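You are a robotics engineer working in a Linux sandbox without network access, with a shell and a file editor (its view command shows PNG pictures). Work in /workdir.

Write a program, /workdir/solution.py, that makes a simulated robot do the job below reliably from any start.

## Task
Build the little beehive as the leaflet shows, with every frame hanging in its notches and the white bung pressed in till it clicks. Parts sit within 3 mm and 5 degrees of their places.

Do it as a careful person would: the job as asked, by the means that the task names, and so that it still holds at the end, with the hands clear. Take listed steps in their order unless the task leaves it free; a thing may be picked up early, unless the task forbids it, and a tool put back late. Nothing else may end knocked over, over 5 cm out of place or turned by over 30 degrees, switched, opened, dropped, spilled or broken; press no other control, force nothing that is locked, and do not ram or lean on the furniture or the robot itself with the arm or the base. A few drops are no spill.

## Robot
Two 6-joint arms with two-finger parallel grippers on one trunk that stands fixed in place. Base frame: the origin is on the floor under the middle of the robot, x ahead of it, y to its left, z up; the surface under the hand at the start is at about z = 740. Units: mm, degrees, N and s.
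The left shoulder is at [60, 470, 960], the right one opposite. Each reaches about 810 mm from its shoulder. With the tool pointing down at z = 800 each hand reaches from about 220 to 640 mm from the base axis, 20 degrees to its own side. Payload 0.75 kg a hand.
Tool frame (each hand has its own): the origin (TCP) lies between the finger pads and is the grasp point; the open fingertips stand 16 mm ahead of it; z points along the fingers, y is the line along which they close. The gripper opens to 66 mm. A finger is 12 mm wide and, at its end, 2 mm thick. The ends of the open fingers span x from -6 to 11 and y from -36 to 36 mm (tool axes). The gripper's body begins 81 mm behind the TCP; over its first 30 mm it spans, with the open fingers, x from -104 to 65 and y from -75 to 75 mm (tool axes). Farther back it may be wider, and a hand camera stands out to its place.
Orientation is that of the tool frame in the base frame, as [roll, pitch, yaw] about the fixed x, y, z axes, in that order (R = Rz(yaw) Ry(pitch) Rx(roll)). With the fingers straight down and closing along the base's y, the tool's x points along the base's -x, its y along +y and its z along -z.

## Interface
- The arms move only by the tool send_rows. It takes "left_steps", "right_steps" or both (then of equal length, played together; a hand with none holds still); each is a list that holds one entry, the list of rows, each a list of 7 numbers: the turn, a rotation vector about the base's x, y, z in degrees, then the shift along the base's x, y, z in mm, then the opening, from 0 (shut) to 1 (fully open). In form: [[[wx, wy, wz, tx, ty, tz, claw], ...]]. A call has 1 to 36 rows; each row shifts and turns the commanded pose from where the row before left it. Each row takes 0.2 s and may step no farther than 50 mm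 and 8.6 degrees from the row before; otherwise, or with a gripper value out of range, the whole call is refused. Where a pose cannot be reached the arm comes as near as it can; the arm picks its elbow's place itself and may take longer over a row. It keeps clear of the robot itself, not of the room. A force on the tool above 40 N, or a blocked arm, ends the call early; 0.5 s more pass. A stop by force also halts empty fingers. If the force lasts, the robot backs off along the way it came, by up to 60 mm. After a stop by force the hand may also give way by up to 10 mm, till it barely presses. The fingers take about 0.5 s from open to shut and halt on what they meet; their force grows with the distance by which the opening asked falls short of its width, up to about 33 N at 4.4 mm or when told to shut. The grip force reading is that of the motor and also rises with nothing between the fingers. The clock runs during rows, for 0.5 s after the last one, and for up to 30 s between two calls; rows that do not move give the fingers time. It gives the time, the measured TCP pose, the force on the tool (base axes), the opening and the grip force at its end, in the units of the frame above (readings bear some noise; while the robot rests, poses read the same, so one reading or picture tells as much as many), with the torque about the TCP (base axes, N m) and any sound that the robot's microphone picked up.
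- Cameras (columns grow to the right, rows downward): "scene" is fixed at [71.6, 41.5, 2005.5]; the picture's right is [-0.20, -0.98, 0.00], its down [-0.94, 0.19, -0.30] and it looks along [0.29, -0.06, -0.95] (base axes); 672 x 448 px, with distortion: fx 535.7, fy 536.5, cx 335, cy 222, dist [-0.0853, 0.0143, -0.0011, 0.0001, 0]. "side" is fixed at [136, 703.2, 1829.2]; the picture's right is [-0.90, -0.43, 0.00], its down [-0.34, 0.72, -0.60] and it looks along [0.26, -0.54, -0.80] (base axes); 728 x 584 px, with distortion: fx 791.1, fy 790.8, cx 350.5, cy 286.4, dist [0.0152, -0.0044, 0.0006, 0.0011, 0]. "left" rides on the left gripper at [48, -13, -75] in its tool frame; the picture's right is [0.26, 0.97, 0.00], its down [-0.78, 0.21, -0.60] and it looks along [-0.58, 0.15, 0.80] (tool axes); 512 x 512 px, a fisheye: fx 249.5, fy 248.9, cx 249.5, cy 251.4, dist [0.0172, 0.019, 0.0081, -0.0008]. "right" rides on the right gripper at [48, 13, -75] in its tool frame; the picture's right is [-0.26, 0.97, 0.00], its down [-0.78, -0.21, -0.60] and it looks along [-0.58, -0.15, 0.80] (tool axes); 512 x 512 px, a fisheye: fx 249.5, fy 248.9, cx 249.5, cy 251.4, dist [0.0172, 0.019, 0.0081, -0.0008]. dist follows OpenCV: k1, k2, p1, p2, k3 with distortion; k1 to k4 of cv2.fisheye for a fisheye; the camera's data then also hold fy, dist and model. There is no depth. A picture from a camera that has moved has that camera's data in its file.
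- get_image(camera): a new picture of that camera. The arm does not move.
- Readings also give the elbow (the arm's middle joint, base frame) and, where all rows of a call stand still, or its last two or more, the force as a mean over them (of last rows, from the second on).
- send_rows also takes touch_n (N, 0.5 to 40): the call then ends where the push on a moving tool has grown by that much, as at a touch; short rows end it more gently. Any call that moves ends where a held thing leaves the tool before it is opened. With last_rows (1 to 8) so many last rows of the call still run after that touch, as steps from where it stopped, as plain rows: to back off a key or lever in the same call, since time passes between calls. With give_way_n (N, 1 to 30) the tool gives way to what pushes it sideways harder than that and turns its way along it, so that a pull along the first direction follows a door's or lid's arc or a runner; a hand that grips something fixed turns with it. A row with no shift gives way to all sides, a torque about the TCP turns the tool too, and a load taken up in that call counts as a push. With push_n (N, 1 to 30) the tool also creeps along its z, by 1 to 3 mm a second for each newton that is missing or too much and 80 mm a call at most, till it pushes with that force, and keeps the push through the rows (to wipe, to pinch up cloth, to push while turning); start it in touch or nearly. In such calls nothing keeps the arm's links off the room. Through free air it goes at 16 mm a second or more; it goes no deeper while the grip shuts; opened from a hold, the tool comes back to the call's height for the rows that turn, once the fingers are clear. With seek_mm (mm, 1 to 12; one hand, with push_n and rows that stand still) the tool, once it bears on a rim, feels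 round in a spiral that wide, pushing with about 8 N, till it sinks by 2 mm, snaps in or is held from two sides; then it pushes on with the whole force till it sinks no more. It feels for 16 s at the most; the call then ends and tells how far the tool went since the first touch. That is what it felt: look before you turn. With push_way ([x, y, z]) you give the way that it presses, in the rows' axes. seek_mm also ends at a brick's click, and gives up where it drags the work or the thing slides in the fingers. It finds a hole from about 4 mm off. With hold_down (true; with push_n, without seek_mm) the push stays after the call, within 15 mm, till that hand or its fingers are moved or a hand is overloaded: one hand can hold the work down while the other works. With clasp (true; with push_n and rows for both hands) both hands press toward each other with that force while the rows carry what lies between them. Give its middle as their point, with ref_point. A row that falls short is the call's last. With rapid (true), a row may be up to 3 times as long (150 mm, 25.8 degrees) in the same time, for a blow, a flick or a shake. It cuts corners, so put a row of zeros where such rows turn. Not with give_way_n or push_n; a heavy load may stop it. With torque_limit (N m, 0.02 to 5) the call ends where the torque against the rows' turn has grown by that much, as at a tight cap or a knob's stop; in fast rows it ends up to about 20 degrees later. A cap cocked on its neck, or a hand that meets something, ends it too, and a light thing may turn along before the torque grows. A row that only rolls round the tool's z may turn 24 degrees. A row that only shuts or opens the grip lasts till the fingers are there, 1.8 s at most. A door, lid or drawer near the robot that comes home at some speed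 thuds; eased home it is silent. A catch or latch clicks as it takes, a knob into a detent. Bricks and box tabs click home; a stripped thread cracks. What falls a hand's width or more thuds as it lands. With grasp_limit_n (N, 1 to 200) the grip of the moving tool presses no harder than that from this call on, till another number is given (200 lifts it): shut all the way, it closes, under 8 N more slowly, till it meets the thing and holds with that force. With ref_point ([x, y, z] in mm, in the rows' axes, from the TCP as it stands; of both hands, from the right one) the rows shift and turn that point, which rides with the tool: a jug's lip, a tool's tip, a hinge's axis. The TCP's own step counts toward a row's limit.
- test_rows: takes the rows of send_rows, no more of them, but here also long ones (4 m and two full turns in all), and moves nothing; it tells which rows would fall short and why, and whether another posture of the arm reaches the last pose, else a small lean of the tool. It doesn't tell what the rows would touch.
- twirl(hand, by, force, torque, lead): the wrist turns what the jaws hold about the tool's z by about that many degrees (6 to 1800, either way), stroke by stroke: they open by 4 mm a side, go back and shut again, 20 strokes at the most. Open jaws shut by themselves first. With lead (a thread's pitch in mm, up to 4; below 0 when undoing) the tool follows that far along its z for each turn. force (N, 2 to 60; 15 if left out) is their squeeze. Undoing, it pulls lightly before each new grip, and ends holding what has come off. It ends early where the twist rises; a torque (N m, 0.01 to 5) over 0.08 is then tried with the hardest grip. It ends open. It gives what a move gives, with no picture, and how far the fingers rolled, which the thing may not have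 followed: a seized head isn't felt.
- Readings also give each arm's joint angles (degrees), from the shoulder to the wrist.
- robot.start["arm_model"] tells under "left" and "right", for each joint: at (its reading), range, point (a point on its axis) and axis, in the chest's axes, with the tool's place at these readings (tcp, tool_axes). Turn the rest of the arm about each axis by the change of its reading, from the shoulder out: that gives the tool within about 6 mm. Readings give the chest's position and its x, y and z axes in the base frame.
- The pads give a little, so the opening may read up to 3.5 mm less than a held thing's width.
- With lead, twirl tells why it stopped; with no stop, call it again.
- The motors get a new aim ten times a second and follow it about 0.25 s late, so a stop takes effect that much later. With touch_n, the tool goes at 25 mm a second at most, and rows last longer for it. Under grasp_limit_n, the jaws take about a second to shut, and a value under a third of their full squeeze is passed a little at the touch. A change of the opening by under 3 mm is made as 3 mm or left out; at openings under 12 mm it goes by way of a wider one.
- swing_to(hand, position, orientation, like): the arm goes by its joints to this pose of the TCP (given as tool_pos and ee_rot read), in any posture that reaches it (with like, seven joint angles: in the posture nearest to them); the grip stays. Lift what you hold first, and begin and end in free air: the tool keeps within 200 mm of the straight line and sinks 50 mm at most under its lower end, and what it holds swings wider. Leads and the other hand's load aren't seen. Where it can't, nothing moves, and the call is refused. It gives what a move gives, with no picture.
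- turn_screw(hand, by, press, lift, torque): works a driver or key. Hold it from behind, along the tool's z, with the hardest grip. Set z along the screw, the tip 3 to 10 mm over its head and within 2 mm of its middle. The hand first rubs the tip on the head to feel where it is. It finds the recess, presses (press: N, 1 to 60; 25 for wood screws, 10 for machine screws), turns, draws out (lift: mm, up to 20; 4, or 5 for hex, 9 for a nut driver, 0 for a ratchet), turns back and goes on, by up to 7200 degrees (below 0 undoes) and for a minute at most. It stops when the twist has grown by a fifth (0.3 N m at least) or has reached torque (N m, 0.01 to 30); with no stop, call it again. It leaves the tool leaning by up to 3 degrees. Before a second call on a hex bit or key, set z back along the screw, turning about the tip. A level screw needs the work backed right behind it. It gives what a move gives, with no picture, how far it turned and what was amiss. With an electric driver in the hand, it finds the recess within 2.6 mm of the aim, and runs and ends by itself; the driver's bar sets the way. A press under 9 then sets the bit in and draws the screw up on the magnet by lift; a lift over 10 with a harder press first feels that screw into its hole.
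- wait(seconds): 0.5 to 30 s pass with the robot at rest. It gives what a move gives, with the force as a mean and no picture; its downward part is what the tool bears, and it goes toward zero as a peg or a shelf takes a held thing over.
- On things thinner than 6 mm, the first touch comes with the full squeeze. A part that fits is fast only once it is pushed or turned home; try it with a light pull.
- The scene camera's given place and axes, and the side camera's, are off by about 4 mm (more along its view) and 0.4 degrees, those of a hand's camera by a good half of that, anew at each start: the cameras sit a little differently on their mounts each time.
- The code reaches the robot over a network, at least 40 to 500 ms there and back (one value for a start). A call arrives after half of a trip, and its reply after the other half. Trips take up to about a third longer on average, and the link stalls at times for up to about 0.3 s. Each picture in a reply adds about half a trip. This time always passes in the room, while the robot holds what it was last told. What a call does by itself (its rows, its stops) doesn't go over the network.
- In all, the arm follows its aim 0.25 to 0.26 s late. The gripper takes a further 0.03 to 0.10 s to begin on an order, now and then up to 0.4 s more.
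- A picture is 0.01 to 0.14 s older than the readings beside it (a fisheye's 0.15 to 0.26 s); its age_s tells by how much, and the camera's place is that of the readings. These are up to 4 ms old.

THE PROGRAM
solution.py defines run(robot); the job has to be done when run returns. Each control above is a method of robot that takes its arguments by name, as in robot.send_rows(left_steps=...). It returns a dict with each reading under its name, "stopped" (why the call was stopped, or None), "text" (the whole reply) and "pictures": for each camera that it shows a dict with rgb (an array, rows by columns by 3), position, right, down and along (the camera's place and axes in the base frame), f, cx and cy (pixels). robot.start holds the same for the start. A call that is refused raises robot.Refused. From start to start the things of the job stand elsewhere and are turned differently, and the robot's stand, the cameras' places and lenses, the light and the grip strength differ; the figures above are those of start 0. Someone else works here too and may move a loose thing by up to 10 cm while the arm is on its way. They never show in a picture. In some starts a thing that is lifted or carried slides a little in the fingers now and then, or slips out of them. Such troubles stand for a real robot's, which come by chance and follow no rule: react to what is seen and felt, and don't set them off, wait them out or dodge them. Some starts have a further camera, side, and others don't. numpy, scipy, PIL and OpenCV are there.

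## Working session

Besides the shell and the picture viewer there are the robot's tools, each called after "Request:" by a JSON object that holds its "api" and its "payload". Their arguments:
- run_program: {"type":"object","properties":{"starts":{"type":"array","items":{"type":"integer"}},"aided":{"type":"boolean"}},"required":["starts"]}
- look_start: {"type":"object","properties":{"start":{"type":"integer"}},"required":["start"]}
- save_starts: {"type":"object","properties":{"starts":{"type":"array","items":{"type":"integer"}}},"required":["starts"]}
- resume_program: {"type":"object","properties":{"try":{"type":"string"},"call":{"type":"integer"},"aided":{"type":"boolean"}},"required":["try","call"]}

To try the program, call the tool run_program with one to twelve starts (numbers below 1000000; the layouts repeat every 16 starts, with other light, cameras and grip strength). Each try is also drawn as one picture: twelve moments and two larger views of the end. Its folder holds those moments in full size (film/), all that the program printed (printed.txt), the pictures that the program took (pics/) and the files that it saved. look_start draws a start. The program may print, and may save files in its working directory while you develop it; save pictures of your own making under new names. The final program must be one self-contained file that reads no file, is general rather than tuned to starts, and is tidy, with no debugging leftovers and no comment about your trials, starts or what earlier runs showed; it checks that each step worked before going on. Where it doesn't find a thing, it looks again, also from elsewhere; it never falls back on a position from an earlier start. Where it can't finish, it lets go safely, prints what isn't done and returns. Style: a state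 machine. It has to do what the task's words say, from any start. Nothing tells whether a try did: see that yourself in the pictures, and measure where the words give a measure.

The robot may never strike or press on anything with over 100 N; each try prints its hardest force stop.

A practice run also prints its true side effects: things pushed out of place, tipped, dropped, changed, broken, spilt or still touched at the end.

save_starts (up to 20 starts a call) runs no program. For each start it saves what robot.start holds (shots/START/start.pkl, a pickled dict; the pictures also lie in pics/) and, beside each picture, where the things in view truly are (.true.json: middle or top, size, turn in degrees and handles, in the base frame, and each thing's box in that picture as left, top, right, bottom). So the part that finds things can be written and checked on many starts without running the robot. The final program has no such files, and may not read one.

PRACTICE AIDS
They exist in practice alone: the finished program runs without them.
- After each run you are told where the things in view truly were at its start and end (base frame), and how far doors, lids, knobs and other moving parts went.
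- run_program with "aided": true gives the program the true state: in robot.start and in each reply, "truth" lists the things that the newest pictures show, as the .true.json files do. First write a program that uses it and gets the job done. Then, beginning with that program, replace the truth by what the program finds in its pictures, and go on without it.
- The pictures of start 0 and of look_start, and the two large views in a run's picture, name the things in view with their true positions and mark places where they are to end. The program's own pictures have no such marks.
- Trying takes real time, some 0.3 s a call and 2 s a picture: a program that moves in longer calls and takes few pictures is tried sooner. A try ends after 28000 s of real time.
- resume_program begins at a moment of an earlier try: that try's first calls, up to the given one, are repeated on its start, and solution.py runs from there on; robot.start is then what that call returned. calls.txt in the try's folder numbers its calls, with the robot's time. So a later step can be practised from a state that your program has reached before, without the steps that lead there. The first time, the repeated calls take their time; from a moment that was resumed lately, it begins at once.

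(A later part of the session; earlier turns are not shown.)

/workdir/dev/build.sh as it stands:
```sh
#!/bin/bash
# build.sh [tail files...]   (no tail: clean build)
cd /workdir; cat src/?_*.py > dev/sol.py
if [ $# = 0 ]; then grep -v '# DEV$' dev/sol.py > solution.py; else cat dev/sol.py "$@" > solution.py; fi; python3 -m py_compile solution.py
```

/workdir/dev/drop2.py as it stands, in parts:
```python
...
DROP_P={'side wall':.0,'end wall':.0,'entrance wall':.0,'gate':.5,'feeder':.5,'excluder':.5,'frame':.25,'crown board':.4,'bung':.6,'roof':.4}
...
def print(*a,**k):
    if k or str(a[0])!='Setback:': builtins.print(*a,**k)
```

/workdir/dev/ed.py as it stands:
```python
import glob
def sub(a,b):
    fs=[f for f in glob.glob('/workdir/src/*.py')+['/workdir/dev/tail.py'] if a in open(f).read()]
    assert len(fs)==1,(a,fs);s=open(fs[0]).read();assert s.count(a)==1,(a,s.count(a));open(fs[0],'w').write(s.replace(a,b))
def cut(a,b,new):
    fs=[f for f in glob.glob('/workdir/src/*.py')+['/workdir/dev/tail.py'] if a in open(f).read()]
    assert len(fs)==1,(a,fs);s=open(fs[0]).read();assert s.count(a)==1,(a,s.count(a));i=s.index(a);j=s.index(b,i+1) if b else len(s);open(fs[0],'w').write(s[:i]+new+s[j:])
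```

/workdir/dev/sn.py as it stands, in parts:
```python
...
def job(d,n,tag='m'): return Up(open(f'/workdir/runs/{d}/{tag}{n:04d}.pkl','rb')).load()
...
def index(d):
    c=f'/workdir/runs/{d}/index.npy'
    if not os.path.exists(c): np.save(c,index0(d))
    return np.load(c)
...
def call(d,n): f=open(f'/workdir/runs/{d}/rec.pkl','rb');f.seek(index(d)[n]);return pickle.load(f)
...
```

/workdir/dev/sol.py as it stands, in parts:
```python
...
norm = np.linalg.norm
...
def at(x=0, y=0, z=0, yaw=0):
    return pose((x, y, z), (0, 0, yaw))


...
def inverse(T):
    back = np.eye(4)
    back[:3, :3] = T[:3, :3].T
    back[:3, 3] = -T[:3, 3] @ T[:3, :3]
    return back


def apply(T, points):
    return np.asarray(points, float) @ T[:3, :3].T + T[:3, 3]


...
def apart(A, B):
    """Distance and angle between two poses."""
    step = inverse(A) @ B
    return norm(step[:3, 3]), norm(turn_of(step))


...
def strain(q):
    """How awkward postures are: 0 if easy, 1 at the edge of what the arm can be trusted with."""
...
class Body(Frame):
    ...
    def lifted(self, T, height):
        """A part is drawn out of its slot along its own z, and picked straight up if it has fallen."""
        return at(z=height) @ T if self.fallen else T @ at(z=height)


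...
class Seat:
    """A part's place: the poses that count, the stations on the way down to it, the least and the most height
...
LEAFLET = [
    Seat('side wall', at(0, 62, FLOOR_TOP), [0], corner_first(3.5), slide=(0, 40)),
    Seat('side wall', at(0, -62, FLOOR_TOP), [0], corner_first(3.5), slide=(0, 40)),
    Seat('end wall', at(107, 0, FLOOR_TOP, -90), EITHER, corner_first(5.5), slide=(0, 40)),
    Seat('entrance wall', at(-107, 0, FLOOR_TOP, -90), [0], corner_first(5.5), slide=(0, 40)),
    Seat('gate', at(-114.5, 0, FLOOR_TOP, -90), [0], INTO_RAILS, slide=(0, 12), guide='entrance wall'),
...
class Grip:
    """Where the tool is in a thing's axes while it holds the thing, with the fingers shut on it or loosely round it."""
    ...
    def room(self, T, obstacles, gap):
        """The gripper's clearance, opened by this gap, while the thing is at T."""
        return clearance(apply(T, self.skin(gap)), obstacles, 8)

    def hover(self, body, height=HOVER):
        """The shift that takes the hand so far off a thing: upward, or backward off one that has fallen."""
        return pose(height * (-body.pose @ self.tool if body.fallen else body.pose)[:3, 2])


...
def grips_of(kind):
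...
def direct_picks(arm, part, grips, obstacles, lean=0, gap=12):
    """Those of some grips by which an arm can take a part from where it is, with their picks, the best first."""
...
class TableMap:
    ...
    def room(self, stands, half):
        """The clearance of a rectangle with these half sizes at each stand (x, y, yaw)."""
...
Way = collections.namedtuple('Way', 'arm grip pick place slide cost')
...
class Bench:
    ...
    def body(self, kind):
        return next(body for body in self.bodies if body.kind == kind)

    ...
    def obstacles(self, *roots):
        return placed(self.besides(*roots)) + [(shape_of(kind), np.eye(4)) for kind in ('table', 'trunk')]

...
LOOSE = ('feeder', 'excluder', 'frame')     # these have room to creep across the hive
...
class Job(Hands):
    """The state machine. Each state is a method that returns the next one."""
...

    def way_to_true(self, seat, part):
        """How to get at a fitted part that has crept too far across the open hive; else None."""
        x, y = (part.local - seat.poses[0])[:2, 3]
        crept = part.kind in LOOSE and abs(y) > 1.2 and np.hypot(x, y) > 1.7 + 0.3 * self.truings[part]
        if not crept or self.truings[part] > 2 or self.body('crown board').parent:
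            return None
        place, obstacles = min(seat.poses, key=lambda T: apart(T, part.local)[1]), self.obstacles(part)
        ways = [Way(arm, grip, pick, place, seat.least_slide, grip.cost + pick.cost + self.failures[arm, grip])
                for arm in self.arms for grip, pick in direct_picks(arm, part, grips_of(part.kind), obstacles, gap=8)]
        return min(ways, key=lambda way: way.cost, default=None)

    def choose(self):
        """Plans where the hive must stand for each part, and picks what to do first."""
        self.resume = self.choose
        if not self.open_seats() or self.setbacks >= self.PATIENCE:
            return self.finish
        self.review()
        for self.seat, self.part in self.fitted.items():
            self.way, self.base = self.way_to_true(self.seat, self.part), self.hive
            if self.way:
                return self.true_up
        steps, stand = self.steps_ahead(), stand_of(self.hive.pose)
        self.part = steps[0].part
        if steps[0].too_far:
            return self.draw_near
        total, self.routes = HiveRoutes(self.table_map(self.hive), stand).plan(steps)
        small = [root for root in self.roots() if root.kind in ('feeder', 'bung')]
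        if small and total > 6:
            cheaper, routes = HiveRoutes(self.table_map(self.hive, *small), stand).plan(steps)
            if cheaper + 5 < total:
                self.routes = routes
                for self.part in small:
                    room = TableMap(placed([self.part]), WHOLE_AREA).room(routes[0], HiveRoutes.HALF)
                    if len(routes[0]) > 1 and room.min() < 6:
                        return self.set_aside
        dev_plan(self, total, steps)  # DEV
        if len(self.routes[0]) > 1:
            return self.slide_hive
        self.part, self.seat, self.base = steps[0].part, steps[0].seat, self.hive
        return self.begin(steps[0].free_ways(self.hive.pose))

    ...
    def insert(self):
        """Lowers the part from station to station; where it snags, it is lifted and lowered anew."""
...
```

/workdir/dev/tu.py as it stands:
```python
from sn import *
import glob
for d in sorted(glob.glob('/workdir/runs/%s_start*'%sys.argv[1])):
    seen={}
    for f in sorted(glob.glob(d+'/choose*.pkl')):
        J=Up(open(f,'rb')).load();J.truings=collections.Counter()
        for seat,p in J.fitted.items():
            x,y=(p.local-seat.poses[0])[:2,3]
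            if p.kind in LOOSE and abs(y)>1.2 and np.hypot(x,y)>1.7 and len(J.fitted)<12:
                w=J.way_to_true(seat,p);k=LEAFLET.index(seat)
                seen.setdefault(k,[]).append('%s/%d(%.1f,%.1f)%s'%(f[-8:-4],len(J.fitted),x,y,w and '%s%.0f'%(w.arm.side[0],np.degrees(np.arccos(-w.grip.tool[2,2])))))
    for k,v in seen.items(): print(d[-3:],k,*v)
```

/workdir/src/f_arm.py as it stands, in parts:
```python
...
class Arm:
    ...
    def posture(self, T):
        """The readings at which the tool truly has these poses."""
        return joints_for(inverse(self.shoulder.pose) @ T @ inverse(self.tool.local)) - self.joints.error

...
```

```bash
cd /workdir/dev; export OMP_NUM_THREADS=1 OPENBLAS_NUM_THREADS=1; cat > /tmp/q.py <<'E'
import sys;sys.path.insert(0,'/workdir/dev')
from sn import *
for d,n,k in (('289',521,6),('290',548,7),('290',612,7),('290',654,5),('294',629,6),('295',593,7),('298',454,6),('300',1106,7)):
    J=job('050_start'+d,n,'choose');seat=LEAFLET[k];p=J.fitted[seat];O=J.obstacles(p);G=grips_of(p.kind);out=[]
    for a in J.arms:
        tools=np.array([g.tool for g in G]);s=[strain(a.posture(p.lifted(p.pose,h)@tools)) for h in (0,10,100)]
        ok=[g for g,x in zip(G,s[0]) if x<1]
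        out.append((a.side,[round(float(x.min()),2) for x in s],len(ok),max([(round(min(g.room(p.pose,O,8),g.room(g.hover(p)@p.pose,O,66)-4.5),1),round(g.room(p.pose,O,5),1)) for g in ok],default=None)))
    print(d,k,out)
E
python3 /tmp/q.py | sed 's/np.float64//g'; grep -n "FINGER_CUTS" -A4 ../src/b_kit.py | head -12; sed -n '/^def strain/,/^def burden/p' ../src/f_arm.py
```

```text
289 6 [('left', [0.0, 0.0, 0.0], 40, ((-0.5), (1.0))), ('right', [0.0, 0.0, 0.0], 52, ((-0.5), (1.0)))]
290 7 [('left', [0.16, 0.1, 0.0], 17, ((-0.1), (1.2))), ('right', [1.53, 1.53, 1.53], 0, None)]
290 7 [('left', [0.0, 0.0, 0.0], 36, ((0.2), (1.2))), ('right', [0.15, 0.15, 0.21], 29, ((0.0), (1.5)))]
290 5 [('left', [0.4, 0.4, 0.61], 2, ((-2.5), (-3.4))), ('right', [1.33, 1.3, 1.53], 0, None)]
294 6 [('left', [0.0, 0.0, 0.0], 74, ((-0.5), (0.9))), ('right', [0.89, 0.91, 1.17], 12, ((-2.0), (-0.7)))]
295 7 [('left', [0.0, 0.0, 0.0], 31, ((0.1), (0.9))), ('right', [0.0, 0.0, 0.0], 76, ((0.7), (1.5)))]
298 6 [('left', [0.0, 0.0, 0.0], 65, ((0.5), (2.0))), ('right', [0.0, 0.0, 0.0], 60, ((0.5), (2.0)))]
300 7 [('left', [0.0, 0.0, 0.0], 20, ((-0.5), (-0.3))), ('right', [0.0, 0.0, 0.0], 85, ((0.9), (1.7)))]
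```

```bash
cd /workdir/dev; awk '$1>=400 && $1<=490' ../runs/050_start300/log.txt | grep -v look | sed 's/  */ /g' | cut -c1-110 | head -32;  awk '$1>=690 && $1<=750' ../runs/050_start300/log.txt | grep -v look | sed 's/  */ /g' | cut -c1-110 | head -20
```

```text
409 t725 == carry gate 
414 t739 == insert gate 
417 t743 steer z112 miss [ 1.1 1.0 0.4 -0.0 -0.3 -0.1] hand [-3.4 -4.4 1.0] Fz -1.5 
420 t748 steer z62 miss [ 0.0 -0.8 -0.3 -0.3 0.1 -0.3] hand [-3.6 -4.4 1.0] Fz 0.1 
426 t758 steer z44 miss [-0.0 -0.1 -0.1 -0.4 0.3 -0.2] hand [-3.6 -4.5 1.6] Fz 0.0 
429 t761 steer z41 miss [ 0.0 -0.9 -0.7 -0.7 0.0 0.2] hand [-3.5 -4.7 2.1] Fz -0.5 
432 t765 steer z36 miss [ 0.1 -1.4 0.7 -0.8 -0.3 0.0] hand [-3.5 -4.8 2.9] Fz 1.4 
435 t768 steer z35 miss [ 0.1 -1.3 -2.5 -0.7 -0.0 0.1] hand [-3.5 -4.5 3.2] Fz 0.6 
438 t773 steer z26 miss [ 1.3 0.4 8.1 -0.0 0.1 -0.4] hand [-3.3 -4.6 3.8] Fz 6.4 
444 t782 steer z112 miss [ 0.4 -0.1 2.3 -0.3 -0.2 -0.0] hand [-3.2 -6.3 4.0] Fz -0.9 
447 t786 steer z112 miss [ 0.2 1.2 1.9 0.3 -0.2 0.2] hand [-3.6 -6.5 4.0] Fz -0.1 
450 t790 steer z112 miss [-0.1 0.1 0.1 0.2 -0.1 0.0] hand [-3.7 -6.7 4.0] Fz 0.0 
455 t799 steer z62 miss [ 0.6 0.5 0.7 0.1 0.3 -0.2] hand [-4.0 -7.1 4.0] Fz 0.0 
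461 t808 steer z44 miss [-0.2 -0.4 -0.7 -0.6 -0.0 -0.0] hand [-4.0 -7.2 4.3] Fz -1.0 
467 t818 steer z112 miss [-0.7 -0.1 1.2 0.4 0.1 0.1] hand [-3.9 -7.2 4.4] Fz -2.6 
470 t823 steer z62 miss [ 0.3 0.6 -0.6 -0.3 -0.0 0.2] hand [-4.2 -7.4 4.7] Fz 1.1 
475 t831 steer z44 miss [ 0.6 -0.6 0.7 -0.2 -0.1 0.2] hand [-4.2 -7.4 5.0] Fz -3.1 
481 t840 steer z112 miss [ 0.5 -0.7 0.7 -0.2 -0.3 0.0] hand [-4.3 -7.3 5.0] Fz -3.5 
484 t846 steer z62 miss [ 1.2 0.0 -0.1 -0.5 -0.1 0.1] hand [-4.6 -7.5 5.3] Fz 0.4 
488 t852 TROUBLE the gate does not go in
488 t852 == recover gate 
690 t1177 CHECK gate [-0.4 -3.2 -0.3 2.1 -0.5 -0.3] 
690 t1177 == choose gate 
691 t1177 plan 11 [ 522.8 -107.4 53.1] fra->(533,-47,-104)
691 t1177 == take gate right grip [ -0.0 -17.6 54.2] tilt 20 lean 0 slide 0.0 cost 0.5
712 t1229 == carry gate 
719 t1254 == insert gate 
724 t1260 steer z112 miss [ 0.9 -0.8 -1.3 0.1 -0.1 0.1] hand [0.9 0.2 4.2] Fz 0.0 
727 t1264 steer z62 miss [-0.7 -0.1 -0.1 -0.3 -0.1 0.0] hand [0.8 0.2 3.8] Fz 1.4 
731 t1268 steer z44 miss [ 0.8 1.9 0.2 1.4 0.0 -0.0] hand [0.8 0.9 5.1] Fz 0.0 
734 t1271 steer z44 miss [ 0.5 -1.5 0.9 -0.7 -0.0 -0.1] hand [1.0 0.3 4.1] Fz 0.4 
739 t1276 steer z44 miss [ 0.8 -0.2 0.7 -0.6 -0.1 0.1] hand [ 1.0 -0.0 3.7] Fz 1.1 
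742 t1279 steer z41 miss [-0.5 -1.1 -0.9 -0.3 -0.1 0.0] hand [ 1.0 -0.1 4.0] Fz 0.2 
745 t1281 steer z36 miss [-0.3 -1.1 -1.0 -0.5 -0.1 -0.0] hand [0.9 0.0 3.8] Fz 2.3 
748 t1284 steer z35 miss [-1.2 -1.0 -1.2 -0.0 -0.3 -0.2] hand [0.8 0.2 3.9] Fz -0.2 
```

```bash
cd /workdir; grep -n "^FINGER_CUTS" -B3 -A32 src/*.py | cut -d- -f3- | cut -c1-130; sed -n '/^def clearance/,/^def /p' src/*.py | head -20
```

```text
FINGERTIP = np.array([3.4, 0, 15.7])
PAD = pose(FINGERTIP - (0, 0, 8))
# Cuts through a finger: z, x from, x to, how far the inner face stands back, how far the outer one stands out.
23, 22, 5, 29), (-51, -29, 28, 4, 26), (-34, -22, 19, 3, 23), (-16, -15, 15, 2, 16.5),
                        (0, -8, 11, 1, 8.5), (15.8, -2, 9, 0, 2)])
MODELS['hand'] = [box('robot', (-40, 24), 78, (-104, -73)), box('robot', (-40, 24), 45, (-230, -104)),
                  box('robot', (-116, -40), 23, (-138, -96)), box('robot', (24, 64), 24, (-92, -72)),
                  box('robot', 26, 32, (-73, -34)), box('robot', 16, 22, (-34, -8)),
                  box('robot', (-6, 10), 12, (-8, 16))]


@functools.lru_cache(None)
def skin(kind, step=9):
    """Points all over a model, to test it against others."""
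    shape, points = shape_of(kind), []
    for middle, half, is_round in zip(shape.middle, shape.half, shape.round):
        grid = np.array(list(itertools.product(*(np.linspace(-1, 1, int(2 * h / step) + 2) for h in half))))
        grid = grid[abs(grid).max(1) == 1]
        if is_round:
            grid[:, :2] /= np.maximum(norm(grid[:, :2], axis=1, keepdims=True), 1)
        points.append(middle + half * grid)
    return np.vstack(points)


@functools.lru_cache(None)
def hand_skin(opening):
    """Points all over the gripper at this opening, in the tool's axes."""
    body = skin('hand', 16)
    points = list(body[body[:, 2] < -70])
    for z in np.r_[np.linspace(15.8, -10, 9), np.linspace(-16, -70, 9)]:
        low, high, inner, outer = (np.interp(z, FINGER_CUTS[:, 0], column) for column in FINGER_CUTS.T[1:])
        across = [(x, outer) for x in np.linspace(low, high, int((high - low) / 6) + 2)]
        across += itertools.product((low, high), np.linspace(inner, outer, int((outer - inner) / 6) + 2)[:-1])
        points += [(x, side * (opening / 2 + y), z) for x, y in across for side in (-1, 1)]
    return np.array(points)

def clearance(points, placed, limit=30.0):
    """The least distance, up to the limit, of points from (shape, pose) pairs; below zero inside one."""
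    for shape, T in placed:
        local = (points - T[:3, 3]) @ T[:3, :3]
        reach = max(limit, 0)
        local = local[((local > shape.bounds[0] - reach) & (local < shape.bounds[1] + reach)).all(1)]
        if len(local):
            limit = min(limit, shape.distances(local).min())
    return limit


# ---------------------------------------------------------------------------------------------------- kinematics

SHOULDER = {'left': (60, 470, 960), 'right': (60, -470, 960)}
UPPER_ARM, FOREARM, HAND = np.hypot(60, 300), 300.0, 199.8
ELBOW_SET = np.degrees(np.arctan2(60, 300))
JOINT_OFFSETS = ((0, 0, 0), (0, 0, 0), (60, 0, 300), (0, 0, FOREARM), (0, 0, 0), (0, 0, HAND))
JOINT_AXES = np.eye(3)[[2, 1, 1, 2, 1, 2]]
CAMERA_MOUNT = {'left': at(47.8, -13.4, -75.5, -104.83) @ turned(x=36.63) @ turned(z=180),
                'right': at(48.1, 12.6, -75.05, -75.17) @ turned(x=36.63) @ turned(z=180)}
```

```bash
cd /workdir/dev; export OMP_NUM_THREADS=1 OPENBLAS_NUM_THREADS=1; cat > /tmp/e.py <<'E'
import sys;sys.path.insert(0,'/workdir/dev')
from ed import *
cut('''    def way_to_true(self''','''    def choose(self):''','''    def way_to_true(self, seat, part):
        """How the very fingertips get at a fitted part that has crept too far across the open hive; else None."""
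        x, y = (part.local - seat.poses[0])[:2, 3]
        crept = part.kind in LOOSE and abs(y) > 1.3 and np.hypot(x, y) > 1.9 + 0.2 * self.truings[part]
        if not crept or self.truings[part] > 2 or self.body('crown board').parent:
            return None
        place = min(seat.poses, key=lambda T: apart(T, part.local)[1])
        grips = [Grip(at(z=5.5) @ grip.tool, grip.width, grip.cost) for grip in grips_of(part.kind)]
        ways = [Way(arm, grip, pick, place, seat.least_slide, grip.cost + pick.cost)
                for arm in self.arms for grip, pick in direct_picks(arm, part, grips, self.obstacles(part), gap=7)]
        return min(ways, key=lambda way: way.cost, default=None)

''')
E
python3 /tmp/e.py; ./build.sh dev/tail.py; sed -i 's/abs(y)>1.2 and np.hypot(x,y)>1.7/abs(y)>1.3 and np.hypot(x,y)>1.9/' tu.py; python3 tu.py 050; ./rs 050_start290/choose0695 1; echo "J.__dict__.setdefault('truings',collections.Counter())" >> resume.txt; cat resume.txt
```

```text
289 6 0470/7(-0.8,-1.9)l40 0521/8(-0.8,-1.9)None 0557/9(-0.7,-1.8)l40 0594/10(-0.6,-1.9)l40 0640/11(-0.6,-1.9)l40
290 7 0570/8(0.3,2.1)l40 0612/9(0.3,2.8)l40 0654/10(0.2,3.0)l40 0695/11(0.2,3.1)l40
290 5 0695/11(0.8,1.7)None
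293 8 0650/9(-1.4,-1.7)r30 0697/10(-1.3,-1.8)r30 0739/11(-1.3,-1.8)r30
295 7 0593/8(1.3,1.4)r30 0636/9(1.3,1.5)r30 0685/10(1.3,1.6)r30 0727/11(1.2,1.6)r20
300 6 0851/7(1.3,-1.4)l40 1085/10(1.7,1.4)r10 1106/10(1.5,1.7)r10 1129/10(1.4,2.0)r10 1185/11(1.6,2.0)r10 1216/11(1.6,2.0)r10
300 7 1106/10(1.7,1.6)r20 1129/10(1.7,2.0)r30 1185/11(1.7,2.1)r30 1216/11(1.7,2.0)r30
300 8 1129/10(1.8,1.5)r40 1185/11(1.6,1.5)r40 1216/11(1.6,1.5)r40
050_start290/choose0695
def choose(s,_c=Job.choose,_n=len(J.fitted)+1): return _c(s) if len(s.fitted)<_n else None
Job.choose=choose
J.__dict__.setdefault('truings',collections.Counter());J.__dict__.setdefault('takes',0);J.__dict__.setdefault('last_seen',None)
J.__dict__.setdefault('truings',collections.Counter())
```

Request:
{"api": "resume_program", "payload": {"try": "050_start290", "call": 695, "aided": true}}

```text
start 290: the program ran to its end; ended at 1297 s after 82 calls; force stops 0; side effects: none; picture: runs/051_start290/film.png
truly, at the start (base frame, mm): hive floor middle [566.0, -108.0, 809.0], turned -90.0 degrees; notched side wall middle [549.0, 217.0, 798.0], turned -92.0 degrees; notched side wall middle [601.0, 215.0, 798.0], turned -92.0 degrees; end wall middle [495.0, 150.0, 798.0], turned -92.0 degrees; entrance wall middle [495.0, 286.0, 798.0], turned -92.0 degrees; wax frame middle [356.0, 319.0, 808.0], turned -86.0 degrees; wax frame middle [359.0, 275.0, 808.0], turned -86.0 degrees; wax frame middle [362.0, 231.0, 808.0], turned -86.0 degrees; wax frame middle [365.0, 187.0, 808.0], turned -86.0 degrees; queen excluder middle [368.0, 143.0, 802.0], turned -86.0 degrees; candy feeder middle [427.0, 5.0, 782.0], turned -14.0 degrees; entrance gate middle [315.0, -48.0, 770.0], turned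 -78.0 degrees; crown board middle [450.0, -450.0, 751.0], turned -67.0 degrees; hive roof middle [685.0, -490.0, 768.0], turned -92.0 degrees; feed hole bung middle [410.0, -192.0, 750.0], turned 35.0 degrees; small parts block middle [331.0, -73.0, 753.0], turned -78.0 degrees
truly, at the end (base frame, mm): hive floor middle [497.0, -24.0, 809.0], turned 9.0 degrees; notched side wall middle [508.0, 41.0, 802.0], turned 9.0 degrees; notched side wall middle [528.0, -82.0, 802.0], turned 9.0 degrees; end wall middle [623.0, -3.0, 802.0], turned -81.0 degrees; entrance wall middle [408.0, -38.0, 802.0], turned -81.0 degrees; wax frame middle [441.0, -32.0, 809.0], turned -171.0 degrees; wax frame middle [474.0, -27.0, 809.0], turned -171.0 degrees; wax frame middle [508.0, -22.0, 809.0], turned -171.0 degrees; wax frame middle [542.0, -17.0, 809.0], turned -171.0 degrees; queen excluder middle [565.0, -11.0, 803.0], turned -170.0 degrees; candy feeder middle [593.0, -5.0, 794.0], turned 9.0 degrees; entrance gate middle [395.0, -40.0, 778.0], turned -81.0 degrees; crown board middle [517.0, -20.0, 863.0], turned 9.0 degrees; hive roof middle [685.0, -490.0, 768.0], turned -92.0 degrees; feed hole bung middle [410.0, -192.0, 750.0], turned 35.0 degrees; slotted board middle [549.0, 218.0, 750.0], turned -92.0 degrees
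Not fitted: bung, roof
```

```bash
cd /workdir/dev; grep -v look ../runs/051_start290/log.txt | sed 's/  */ /g' | cut -c1-150 | head -20; ./rs 050_start300/choose1185 1
```

```text
695 t0 RESUMED 050_start290/choose0695
695 t0 == survey frame 
695 t0 == choose frame 
696 t0 == true_up frame 
711 t1204 steer z3 miss [-0.0 -0.6 0.5 -0.1 0.5 -0.0] hand [ 0.8 -0.0 0.3] Fz 0.2 T-B [-0.1 0.3 -0.0] tilt 0
714 t1207 steer z-0 miss [-0.7 0.3 1.8 0.2 0.4 0.0] hand [0.6 0.3 0.3] Fz -1.0 T-B [ 0.2 0.3 -0.3] tilt 0
717 t1209 steer z-0 miss [ 0.0 -0.8 0.2 -0.2 0.1 0.4] hand [ 0.7 0.1 -0.0] Fz 0.3 T-B [ 0.4 1.0 -0.7] tilt 0
720 t1211 steer z-0 miss [-0.5 0.1 0.2 0.2 0.6 0.5] hand [ 1.0 0.3 -0.5] Fz 0.1 T-B [0.4 1.1 0.2] tilt 0
723 t1214 steer z-0 miss [-0.6 -0.1 0.0 0.1 0.7 0.5] hand [ 1.0 0.4 -0.5] Fz 3.6 T-B [ 0.2 0.8 -0.5] tilt 0
723 t1214 == release frame 
726 t1219 == check frame 
729 t1221 CHECK frame [-1.1 0.0 0.3 0.1 0.0 -0.1] T-B [ 0.4 -0.0 -0.8] tilt 0
729 t1221 == choose frame 
730 t1221 plan 1 [512.4 -18.2 9.1] 
730 t1221 == take crown board right grip [-4.9 0.0 26.6] tilt 30 lean 0 slide 0.0 cost 0.1
743 t1249 == carry crown board 
749 t1268 == insert crown board 
755 t1276 steer z40 miss [-0.5 -0.1 -0.1 -0.0 0.3 -0.1] hand [ 0.1 -1.4 0.0] Fz -1.5 T-B [-0.1 0.7 -0.8] tilt 3
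758 t1278 steer z27 miss [ 0.3 0.2 -1.9 0.2 0.0 -0.2] hand [ 0.2 -1.3 0.0] Fz -0.8 T-B [ 0.5 0.4 -0.6] tilt 3
762 t1282 steer z25 miss [ 0.0 -0.5 -1.4 -0.6 0.5 -0.1] hand [ 0.2 -1.2 0.1] Fz -0.3 T-B [ 0.2 0.4 -0.1] tilt 3
```

```bash
cd /workdir/dev; rm resume.txt; cat > stress.py <<'E'

# ---- truing is tried on nearly every loose part
DROP_P.update({'gate':0,'feeder':0,'excluder':0,'frame':.12,'crown board':.6,'bung':.7,'roof':.6})
def way_to_true(J,seat,part,_w=Job.way_to_true):
    if part.kind in LOOSE and not J.truings[part] and len(J.fitted) in (8,11) and abs((part.local-seat.poses[0])[1,3])>.35:
        return _w(J,Seat(seat.kind,at(y=4)@seat.axes,[0],[],(seat.least_slide,)*2),part) and _w(J,Seat(seat.kind,at(y=4)@seat.axes,[0],[],(seat.least_slide,)*2),part)._replace(place=min(seat.poses,key=lambda T:apart(T,part.local)[1]))
    return _w(J,seat,part)
Job.way_to_true=way_to_true
E
./build.sh dev/tail.py dev/drop2.py dev/stress.py; sed -i 's/|== take"/|== take|true_up"/' ev; cat ev | tail -1 | cut -c1-200
```

```text
for r in /workdir/runs/$1*; do echo "## $(basename $r)"; grep -E "DROP|TRACE [a-z ]* 0\.|TROUBLE|pick_up|hold_out|set_aside|shove|CHECK|Trace|Error|hardest|== take|true_up" $r/log.txt | awk '/DROP|TRO
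```

Request:
{"api": "run_program", "payload": {"starts": [19,20,22,24,26,27], "aided": true}}

```text
start 19: the program ran to its end; ended at 1901 s after 970 calls; force stops 0; side effects: none; picture: runs/052_start19/film.png
truly, at the start (base frame, mm): hive floor middle [489.0, -54.0, 809.0], turned -86.0 degrees; notched side wall middle [531.0, 281.0, 798.0], turned -90.0 degrees; notched side wall middle [583.0, 281.0, 798.0], turned -90.0 degrees; end wall middle [479.0, 213.0, 798.0], turned -90.0 degrees; entrance wall middle [475.0, 349.0, 798.0], turned -90.0 degrees; wax frame middle [331.0, 352.0, 808.0], turned -78.0 degrees; wax frame middle [341.0, 309.0, 808.0], turned -78.0 degrees; wax frame middle [350.0, 266.0, 808.0], turned -78.0 degrees; wax frame middle [360.0, 223.0, 808.0], turned -78.0 degrees; queen excluder middle [369.0, 181.0, 802.0], turned -78.0 degrees; candy feeder middle [325.0, -167.0, 782.0], turned 128.0 degrees; entrance gate middle [281.0, 57.0, 770.0], turned -68.0 degrees; crown board middle [312.0, -415.0, 751.0], turned -80.0 degrees; hive roof middle [512.0, -428.0, 768.0], turned 90.0 degrees; feed hole bung middle [298.0, -258.0, 750.0], turned -82.0 degrees; small parts block middle [301.0, 35.0, 753.0], turned -68.0 degrees
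truly, at the end (base frame, mm): hive floor middle [438.0, -3.0, 809.0], turned -115.0 degrees; notched side wall middle [374.0, 6.0, 802.0], turned -115.0 degrees; end wall middle [384.0, -118.0, 802.0], turned -25.0 degrees; crown board middle [430.0, -21.0, 863.0], turned -115.0 degrees; hive roof middle [431.0, -20.0, 876.0], turned -115.0 degrees; feed hole bung middle [398.0, -90.0, 862.0], turned -83.0 degrees
The hive is built.

start 20: the program ran to its end; ended at 1835 s after 994 calls; force stops 0; side effects: none; picture: runs/052_start20/film.png
truly, at the start (base frame, mm): hive floor middle [453.0, -60.0, 809.0], turned -96.0 degrees; notched side wall middle [544.0, 282.0, 798.0], turned -90.0 degrees; notched side wall middle [596.0, 282.0, 798.0], turned -90.0 degrees; end wall middle [492.0, 214.0, 798.0], turned -90.0 degrees; entrance wall middle [488.0, 350.0, 798.0], turned -90.0 degrees; wax frame middle [357.0, 411.0, 808.0], turned -81.0 degrees; wax frame middle [363.0, 368.0, 808.0], turned -81.0 degrees; wax frame middle [370.0, 325.0, 808.0], turned -81.0 degrees; wax frame middle [377.0, 281.0, 808.0], turned -81.0 degrees; queen excluder middle [384.0, 238.0, 802.0], turned -81.0 degrees; candy feeder middle [615.0, -144.0, 782.0], turned -19.0 degrees; entrance gate middle [291.0, 70.0, 770.0], turned -103.0 degrees; crown board middle [333.0, -414.0, 751.0], turned -99.0 degrees; hive roof middle [549.0, -406.0, 768.0], turned -95.0 degrees; feed hole bung middle [626.0, 51.0, 750.0], turned 5.0 degrees; small parts block middle [295.0, 41.0, 753.0], turned -103.0 degrees
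truly, at the end (base frame, mm): hive floor middle [403.0, 2.0, 809.0], turned -102.0 degrees; notched side wall middle [460.0, -32.0, 802.0], turned -102.0 degrees; notched side wall middle [338.0, -6.0, 802.0], turned -102.0 degrees; end wall middle [377.0, -122.0, 802.0], turned -12.0 degrees; crown board middle [398.0, -17.0, 863.0], turned -102.0 degrees; hive roof middle [399.0, -18.0, 876.0], turned -102.0 degrees; feed hole bung middle [383.0, -92.0, 862.0], turned 9.0 degrees; frame cradle middle [370.0, 325.0, 791.0], turned -81.0 degrees
The hive is built.

start 22: the program ran to its end; ended at 1958 s after 1170 calls; force stops 0; side effects: none; picture: runs/052_start22/film.png
truly, at the start (base frame, mm): hive floor middle [529.0, -8.0, 809.0], turned -120.0 degrees; notched side wall middle [604.0, 336.0, 798.0], turned -87.0 degrees; notched side wall middle [656.0, 339.0, 798.0], turned -87.0 degrees; end wall middle [556.0, 265.0, 798.0], turned -87.0 degrees; entrance wall middle [544.0, 400.0, 798.0], turned -87.0 degrees; wax frame middle [407.0, 383.0, 808.0], turned -99.0 degrees; wax frame middle [400.0, 340.0, 808.0], turned -99.0 degrees; wax frame middle [393.0, 296.0, 808.0], turned -99.0 degrees; wax frame middle [387.0, 253.0, 808.0], turned -99.0 degrees; queen excluder middle [380.0, 209.0, 802.0], turned -99.0 degrees; candy feeder middle [333.0, -95.0, 782.0], turned 165.0 degrees; entrance gate middle [325.0, 122.0, 770.0], turned -87.0 degrees; crown board middle [374.0, -360.0, 751.0], turned -99.0 degrees; hive roof middle [586.0, -350.0, 768.0], turned -81.0 degrees; feed hole bung middle [325.0, 4.0, 750.0], turned 79.0 degrees; frame cradle middle [393.0, 296.0, 791.0], turned -99.0 degrees
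truly, at the end (base frame, mm): hive floor middle [471.0, 63.0, 809.0], turned -118.0 degrees; notched side wall middle [406.0, 74.0, 802.0], turned -118.0 degrees; entrance wall middle [514.0, 144.0, 802.0], turned 152.0 degrees; wax frame middle [498.0, 115.0, 809.0], turned -118.0 degrees; wax frame middle [466.0, 54.0, 809.0], turned -118.0 degrees; entrance gate middle [520.0, 155.0, 778.0], turned 152.0 degrees; crown board middle [461.0, 46.0, 863.0], turned -118.0 degrees; hive roof middle [462.0, 47.0, 876.0], turned 62.0 degrees; feed hole bung middle [425.0, -21.0, 862.0], turned -180.0 degrees; frame cradle middle [393.0, 296.0, 791.0], turned -99.0 degrees
The hive is built.

start 24: the program ran to its end; ended at 2126 s after 1138 calls; force stops 0; side effects: none; picture: runs/052_start24/film.png
truly, at the start (base frame, mm): hive floor middle [538.0, -3.0, 809.0], turned -90.0 degrees; notched side wall middle [570.0, 350.0, 798.0], turned -82.0 degrees; notched side wall middle [621.0, 357.0, 798.0], turned -82.0 degrees; end wall middle [527.0, 275.0, 798.0], turned -82.0 degrees; entrance wall middle [505.0, 410.0, 798.0], turned -82.0 degrees; wax frame middle [388.0, 371.0, 808.0], turned -96.0 degrees; wax frame middle [384.0, 327.0, 808.0], turned -96.0 degrees; wax frame middle [379.0, 284.0, 808.0], turned -96.0 degrees; wax frame middle [374.0, 240.0, 808.0], turned -96.0 degrees; queen excluder middle [369.0, 196.0, 802.0], turned -96.0 degrees; candy feeder middle [374.0, -111.0, 782.0], turned 173.0 degrees; entrance gate middle [386.0, 56.0, 770.0], turned -105.0 degrees; crown board middle [363.0, -338.0, 751.0], turned 88.0 degrees; hive roof middle [574.0, -363.0, 768.0], turned -72.0 degrees; feed hole bung middle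 [658.0, 114.0, 750.0], turned -129.0 degrees; small parts block middle [389.0, 27.0, 753.0], turned -105.0 degrees
truly, at the end (base frame, mm): hive floor middle [513.0, -4.0, 809.0], turned -101.0 degrees; notched side wall middle [448.0, -13.0, 802.0], turned -101.0 degrees; end wall middle [489.0, -129.0, 802.0], turned -11.0 degrees; queen excluder middle [501.0, -71.0, 803.0], turned -101.0 degrees; crown board middle [510.0, -24.0, 863.0], turned -101.0 degrees; hive roof middle [508.0, -24.0, 876.0], turned -101.0 degrees; feed hole bung middle [495.0, -99.0, 862.0], turned -108.0 degrees; frame cradle middle [379.0, 284.0, 791.0], turned -96.0 degrees
The hive is built.

start 26: the program ran to its end; ended at 1840 s after 931 calls; force stops 0; side effects: none; picture: runs/052_start26/film.png
truly, at the start (base frame, mm): hive floor middle [565.0, 0.0, 809.0], turned -112.0 degrees; notched side wall middle [597.0, 335.0, 798.0], turned -78.0 degrees; notched side wall middle [647.0, 346.0, 798.0], turned -78.0 degrees; end wall middle [559.0, 258.0, 798.0], turned -78.0 degrees; entrance wall middle [528.0, 390.0, 798.0], turned -78.0 degrees; wax frame middle [360.0, 446.0, 808.0], turned -78.0 degrees; wax frame middle [369.0, 403.0, 808.0], turned -78.0 degrees; wax frame middle [378.0, 360.0, 808.0], turned -78.0 degrees; wax frame middle [388.0, 317.0, 808.0], turned -78.0 degrees; queen excluder middle [397.0, 274.0, 802.0], turned -78.0 degrees; candy feeder middle [363.0, -122.0, 782.0], turned 69.0 degrees; entrance gate middle [363.0, 114.0, 770.0], turned -105.0 degrees; crown board middle [401.0, -416.0, 751.0], turned 87.0 degrees; hive roof middle [586.0, -324.0, 768.0], turned -89.0 degrees; feed hole bung middle [400.0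, -198.0, 750.0], turned -97.0 degrees; small parts block middle [366.0, 85.0, 753.0], turned -105.0 degrees
truly, at the end (base frame, mm): hive floor middle [425.0, -71.0, 809.0], turned -171.0 degrees; notched side wall middle [416.0, -135.0, 802.0], turned -171.0 degrees; notched side wall middle [395.0, -13.0, 802.0], turned -171.0 degrees; end wall middle [300.0, -91.0, 802.0], turned -81.0 degrees; wax frame middle [482.0, -62.0, 809.0], turned -170.0 degrees; wax frame middle [450.0, -67.0, 809.0], turned -170.0 degrees; wax frame middle [415.0, -73.0, 809.0], turned -170.0 degrees; wax frame middle [382.0, -79.0, 809.0], turned -170.0 degrees; queen excluder middle [358.0, -82.0, 803.0], turned -170.0 degrees; candy feeder middle [331.0, -89.0, 794.0], turned 10.0 degrees; crown board middle [406.0, -73.0, 863.0], turned -171.0 degrees; hive roof middle [406.0, -74.0, 876.0], turned -171.0 degrees; feed hole bung middle [331.0, -85.0, 862.0], turned 115.0 degrees; frame cradle middle [376.0, 359.0, 791.0], turned -79.0 degrees
The hive is built.

start 27: the program ran to its end; ended at 2280 s after 1342 calls; force stops 0; side effects: none; picture: runs/052_start27/film.png
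truly, at the start (base frame, mm): hive floor middle [539.0, -76.0, 809.0], turned -88.0 degrees; notched side wall middle [559.0, 254.0, 798.0], turned -84.0 degrees; notched side wall middle [611.0, 259.0, 798.0], turned -84.0 degrees; end wall middle [515.0, 180.0, 798.0], turned -84.0 degrees; entrance wall middle [496.0, 315.0, 798.0], turned -84.0 degrees; wax frame middle [373.0, 365.0, 808.0], turned -92.0 degrees; wax frame middle [372.0, 321.0, 808.0], turned -92.0 degrees; wax frame middle [370.0, 277.0, 808.0], turned -92.0 degrees; wax frame middle [369.0, 233.0, 808.0], turned -92.0 degrees; queen excluder middle [368.0, 189.0, 802.0], turned -92.0 degrees; candy feeder middle [355.0, -133.0, 782.0], turned 13.0 degrees; entrance gate middle [378.0, 35.0, 770.0], turned -92.0 degrees; crown board middle [369.0, -429.0, 751.0], turned -82.0 degrees; hive roof middle [570.0, -453.0, 768.0], turned 81.0 degrees; feed hole bung middle [344.0, -275.0, 750.0], turned 102.0 degrees; frame cradle middle [370.0, 277.0, 791.0], turned -92.0 degrees
truly, at the end (base frame, mm): hive floor middle [506.0, -47.0, 809.0], turned -98.0 degrees; notched side wall middle [442.0, -59.0, 802.0], turned -98.0 degrees; end wall middle [489.0, -173.0, 802.0], turned -8.0 degrees; entrance wall middle [518.0, 43.0, 802.0], turned 172.0 degrees; wax frame middle [513.0, 10.0, 809.0], turned -97.0 degrees; wax frame middle [509.0, -24.0, 809.0], turned -97.0 degrees; wax frame middle [504.0, -58.0, 809.0], turned -97.0 degrees; wax frame middle [500.0, -91.0, 809.0], turned -98.0 degrees; queen excluder middle [496.0, -115.0, 803.0], turned -97.0 degrees; entrance gate middle [521.0, 56.0, 778.0], turned 172.0 degrees; crown board middle [503.0, -67.0, 863.0], turned -98.0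 degrees; hive roof middle [503.0, -67.0, 876.0], turned -98.0 degrees; feed hole bung middle [493.0, -142.0, 862.0], turned 18.0 degrees
The hive is built.
```

```bash
cd /workdir/dev; ./ev 052 125 | grep -v "TRACE\|purpose" | cut -c1-100; export OMP_NUM_THREADS=1 OPENBLAS_NUM_THREADS=1; cat > tu2.py <<'E'
from sn import *
import glob,re
A=[];N=[]
for d in sorted(glob.glob('/workdir/runs/%s_start*'%sys.argv[1])):
    D=os.path.basename(d);ch=sorted(int(f[-8:-4]) for f in glob.glob(d+'/choose*.pkl'));out=[]
    def true(n):
        o={}
        for m in range(n-2,n+2):
            r=call(D,m)[2];T=r.get('truth') or [];h=[t for t in T if t['name']=='hive floor']
            if not h: continue
            H=inverse(at(*h[0]['centre'],h[0]['yaw'])@at(20))
            for t in T:
                p=apply(H,t['centre'])
                for k in range(5,11):
                    if t['name'] in('wax frame','queen excluder','candy feeder') and norm(p[:2]-LEAFLET[k].poses[0][:2,3])<7: o[k]=p[1]
        return o
    for f in sorted(glob.glob(d+'/true_up*.pkl')):
        n=int(f[-8:-4]);m=min(c for c in ch if c>n);J=job(D,n,'true_up');K=job(D,m,'choose');k=LEAFLET.index(J.seat);a,b=true(n-1),true(m)
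        out.append('%d:%.1f>%.1f(%.1f>%.1f)'%(k,J.part.local[1,3],K.part.local[1,3],a.get(k,9),b.get(k,9)));A.append((k,b.get(k,np.nan),K.part.local[1,3]));N+=[b[j]-a[j] for j in a if j in b and j!=k]
    print(D,*out)
A=np.array(A);print(np.sqrt(np.nanmean(A[:,1]**2)),np.sqrt(np.mean(A[:,2]**2)),'others',np.std(N),np.abs(N).max())
E
python3 tu2.py 052
```

```text
## 052_start19
539 t1009 DROP frame 4
549 t1030 CHECK frame [-4.2 -3.5 -0.3 -0.1 -0.6 -0.7] T-B [-1.5 1.2 0.3] tilt 0
779 t1454 DROP crown board 13
794 t1505 == take crown board right grip [12.2 -0 26.4] tilt 20 lean 0 slide 0 cost 0.8
843 t1610 CHECK crown board [ 0.4 -0.1 0.4 0.2 -0 -0.2] T-B [-0.3 -0.4 -0.4] tilt 0
918 t1756 DROP roof 8
933 t1805 == take roof right grip [-2.8 0 57.3] tilt 20 lean 0 slide 0 cost 0
968 t1886 CHECK roof [-0.8 -0 1.2 0.1 0.1 -0.3] T-B [-0.8 0.9 -1.2] tilt 0
## 052_start20
780 t1369 DROP crown board 5
795 t1416 == take crown board right grip [-0.6 0 25.6] tilt 10 lean 0 slide 0 cost 0
836 t1492 CHECK crown board [ 0.9 -0.5 0.2 0.1 0.1 0.2] T-B [-0.3 -0.2 -0.2] tilt 0
940 t1695 DROP roof 15
955 t1743 == take roof right grip [-2.8 0 57.3] tilt 20 lean 0 slide 0 cost 0
992 t1821 CHECK roof [-0.2 -0.3 1.2 0.1 -0.1 -0.2] T-B [ 0.7 0.6 -1.2] tilt 0
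## 052_start22
916 t1401 DROP bung 9
940 t1466 == pick_up bung 
954 t1520 == hold_out bung 
961 t1545 == take bung right grip [ 0.3 0.5 27.1] tilt 10 lean 0 slide 0 cost 3.5
963 t1548 TROUBLE the bung is not where it was
968 t1556 == hold_out bung 
976 t1585 == take bung right grip [-1.1 -1.9 27.9] tilt 20 lean 0 slide 0 cost 3.5
1028 t1672 CHECK bung [ 0 0.4 0.3 -0 -0.1 -0] T-B [-0.8 0.4 -0.3] tilt 1
1077 t1761 DROP roof 13
1118 t1863 == take roof right grip [-0.1 0 57.5] tilt 30 lean 0 slide 0 cost 0.2
1168 t1943 CHECK roof [-0.2 -0.3 0.9 0.1 -0.1 0.1] T-B [-1.4 -0.1 -0.9] tilt 0
## 052_start24
910 t1629 DROP crown board 4
925 t1675 == take crown board right grip [-5.1 0 26.6] tilt 30 lean 0 slide 0 cost 0.1
975 t1774 CHECK crown board [0.2 0.6 0.5 0.3 0.2 0] T-B [-1.2 1.1 -0.5] tilt 0
996 t1819 DROP bung 9
1010 t1864 == take bung left grip [ 3.7 -6.5 27.8] tilt 40 lean 0 slide 0 cost 1
1066 t1978 CHECK bung [-0.9 -0.2 1 -0.1 -0.1 -0] T-B [0.1 0.5 0] tilt 2
## 052_start26
627 t1070 DROP frame 16
671 t1220 == pick_up frame 
686 t1248 == hold_out frame 
693 t1270 == take frame right grip [ 0 12.2 5.9] tilt 20 lean 0 slide 0 cost 1.7
734 t1338 CHECK frame [ 0.5 -0.4 0.4 0.1 0 1.1] T-B [-0.2 0.4 -0.9] tilt 0
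791 t1437 DROP bung 16
823 t1594 == take bung right grip [ 0.6 0 27.1] tilt 10 lean 0 slide 0 cost 0
868 t1727 CHECK bung [ 0.1 0.4 0 -0.1 -0.1 -0] T-B [-0.5 -0.7 -0] tilt 1
## 052_start27
719 t1113 DROP frame 14
768 t1245 == pick_up frame 
787 t1279 == hold_out frame 
793 t1298 == take frame right grip [ 0 17.5 6.2] tilt 40 lean 0 slide 0 cost 2.3
839 t1367 CHECK frame [-0.3 -0.9 0 0.1 -0 -0.1] T-B [ 0.4 -0.1 -0.5] tilt 0
1012 t1642 DROP crown board 6
1027 t1687 == true_up feeder 
1060 t1749 CHECK feeder [ 0.1 1 0.1 -0.5 -0.3 -0.1] T-B [-0.5 -0.2 -0.1] tilt 0
1127 t1850 DROP bung 4
1146 t1899 == pick_up bung 
1164 t1940 == hold_out bung 
1171 t1962 == take bung left grip [-10.3 -5.9 25.7] tilt 60 lean 0 slide 0 cost 5
1220 t2040 CHECK bung [-0.2 -0.2 1.1 0.1 -0.1 -0] T-B [-0.1 0.6 -0.1] tilt 1
1274 t2132 DROP roof 6
1289 t2173 == take roof right grip [ 2.2 -0 57.3] tilt 20 lean 0 slide 0 cost 0.1
1340 t2266 CHECK roof [-0.2 0 1.1 -0.2 0.1 -0.2] T-B [ 0.4 -0.3 -1.1] tilt 0
052_start19 5:0.9>0.6(0.5>0.5) 8:0.5>0.4(0.6>0.2) 9:0.4>0.5(0.2>1.1) 6:0.4>0.6(-0.1>-0.0) 10:0.5>0.5(0.7>0.7)
052_start20 5:-0.4>0.3(-0.8>0.5) 6:0.9>0.3(1.0>0.3) 7:0.5>0.4(0.1>1.5) 8:0.4>0.4(0.3>0.3)
052_start22 6:2.2>2.0(1.7>1.3) 6:2.0>1.3(1.3>0.4) 7:1.3>0.5(0.7>0.7) 5:0.5>-0.1(-0.2>-0.2) 9:-1.0>0.3(-1.5>0.3) 8:0.6>0.2(-0.2>-0.2) 10:-0.6>-0.3(-0.1>-0.6)
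052_start24 5:-0.5>-0.1(-0.1>1.4) 6:-1.4>0.6(-1.5>1.4) 7:0.7>-0.2(2.1>-0.1) 8:0.8>0.5(1.3>0.5) 9:0.4>0.7(0.9>1.9) 10:-0.4>-0.4(-0.2>-0.9)
052_start26 5:1.0>-0.9(1.6>0.7)
052_start27 6:1.9>-0.0(1.6>-1.1) 5:-0.8>-0.4(-1.6>-0.4) 7:-1.1>0.4(-1.7>0.5) 8:1.1>0.1(0.5>-0.4) 9:0.4>0.6(0.8>-0.1) 10:1.7>-0.5(1.0>-1.0) 5:-1.8>-1.0(-0.6>-1.5)
0.8506925165141851 0.6406957204123936 others 0.26264278674101205 0.974370064785262
```

```bash
cd /workdir/dev; rm -rf bak/src_052; cp -r ../src bak/src_052; cat > stress2.py <<'E'

# ---- only the first seven parts
DROP_P.update({'side wall':.3,'end wall':.2,'entrance wall':.5,'gate':.4,'feeder':.6,'excluder':.8})
def choose(s,_c=Job.choose): return _c(s) if len(s.fitted)<7 else s.finish
Job.choose=choose
E
./build.sh dev/tail.py dev/drop2.py dev/stress2.py; rm -f ../runs/04[3-4]*/rec.pkl
```

```text
(no output)
```

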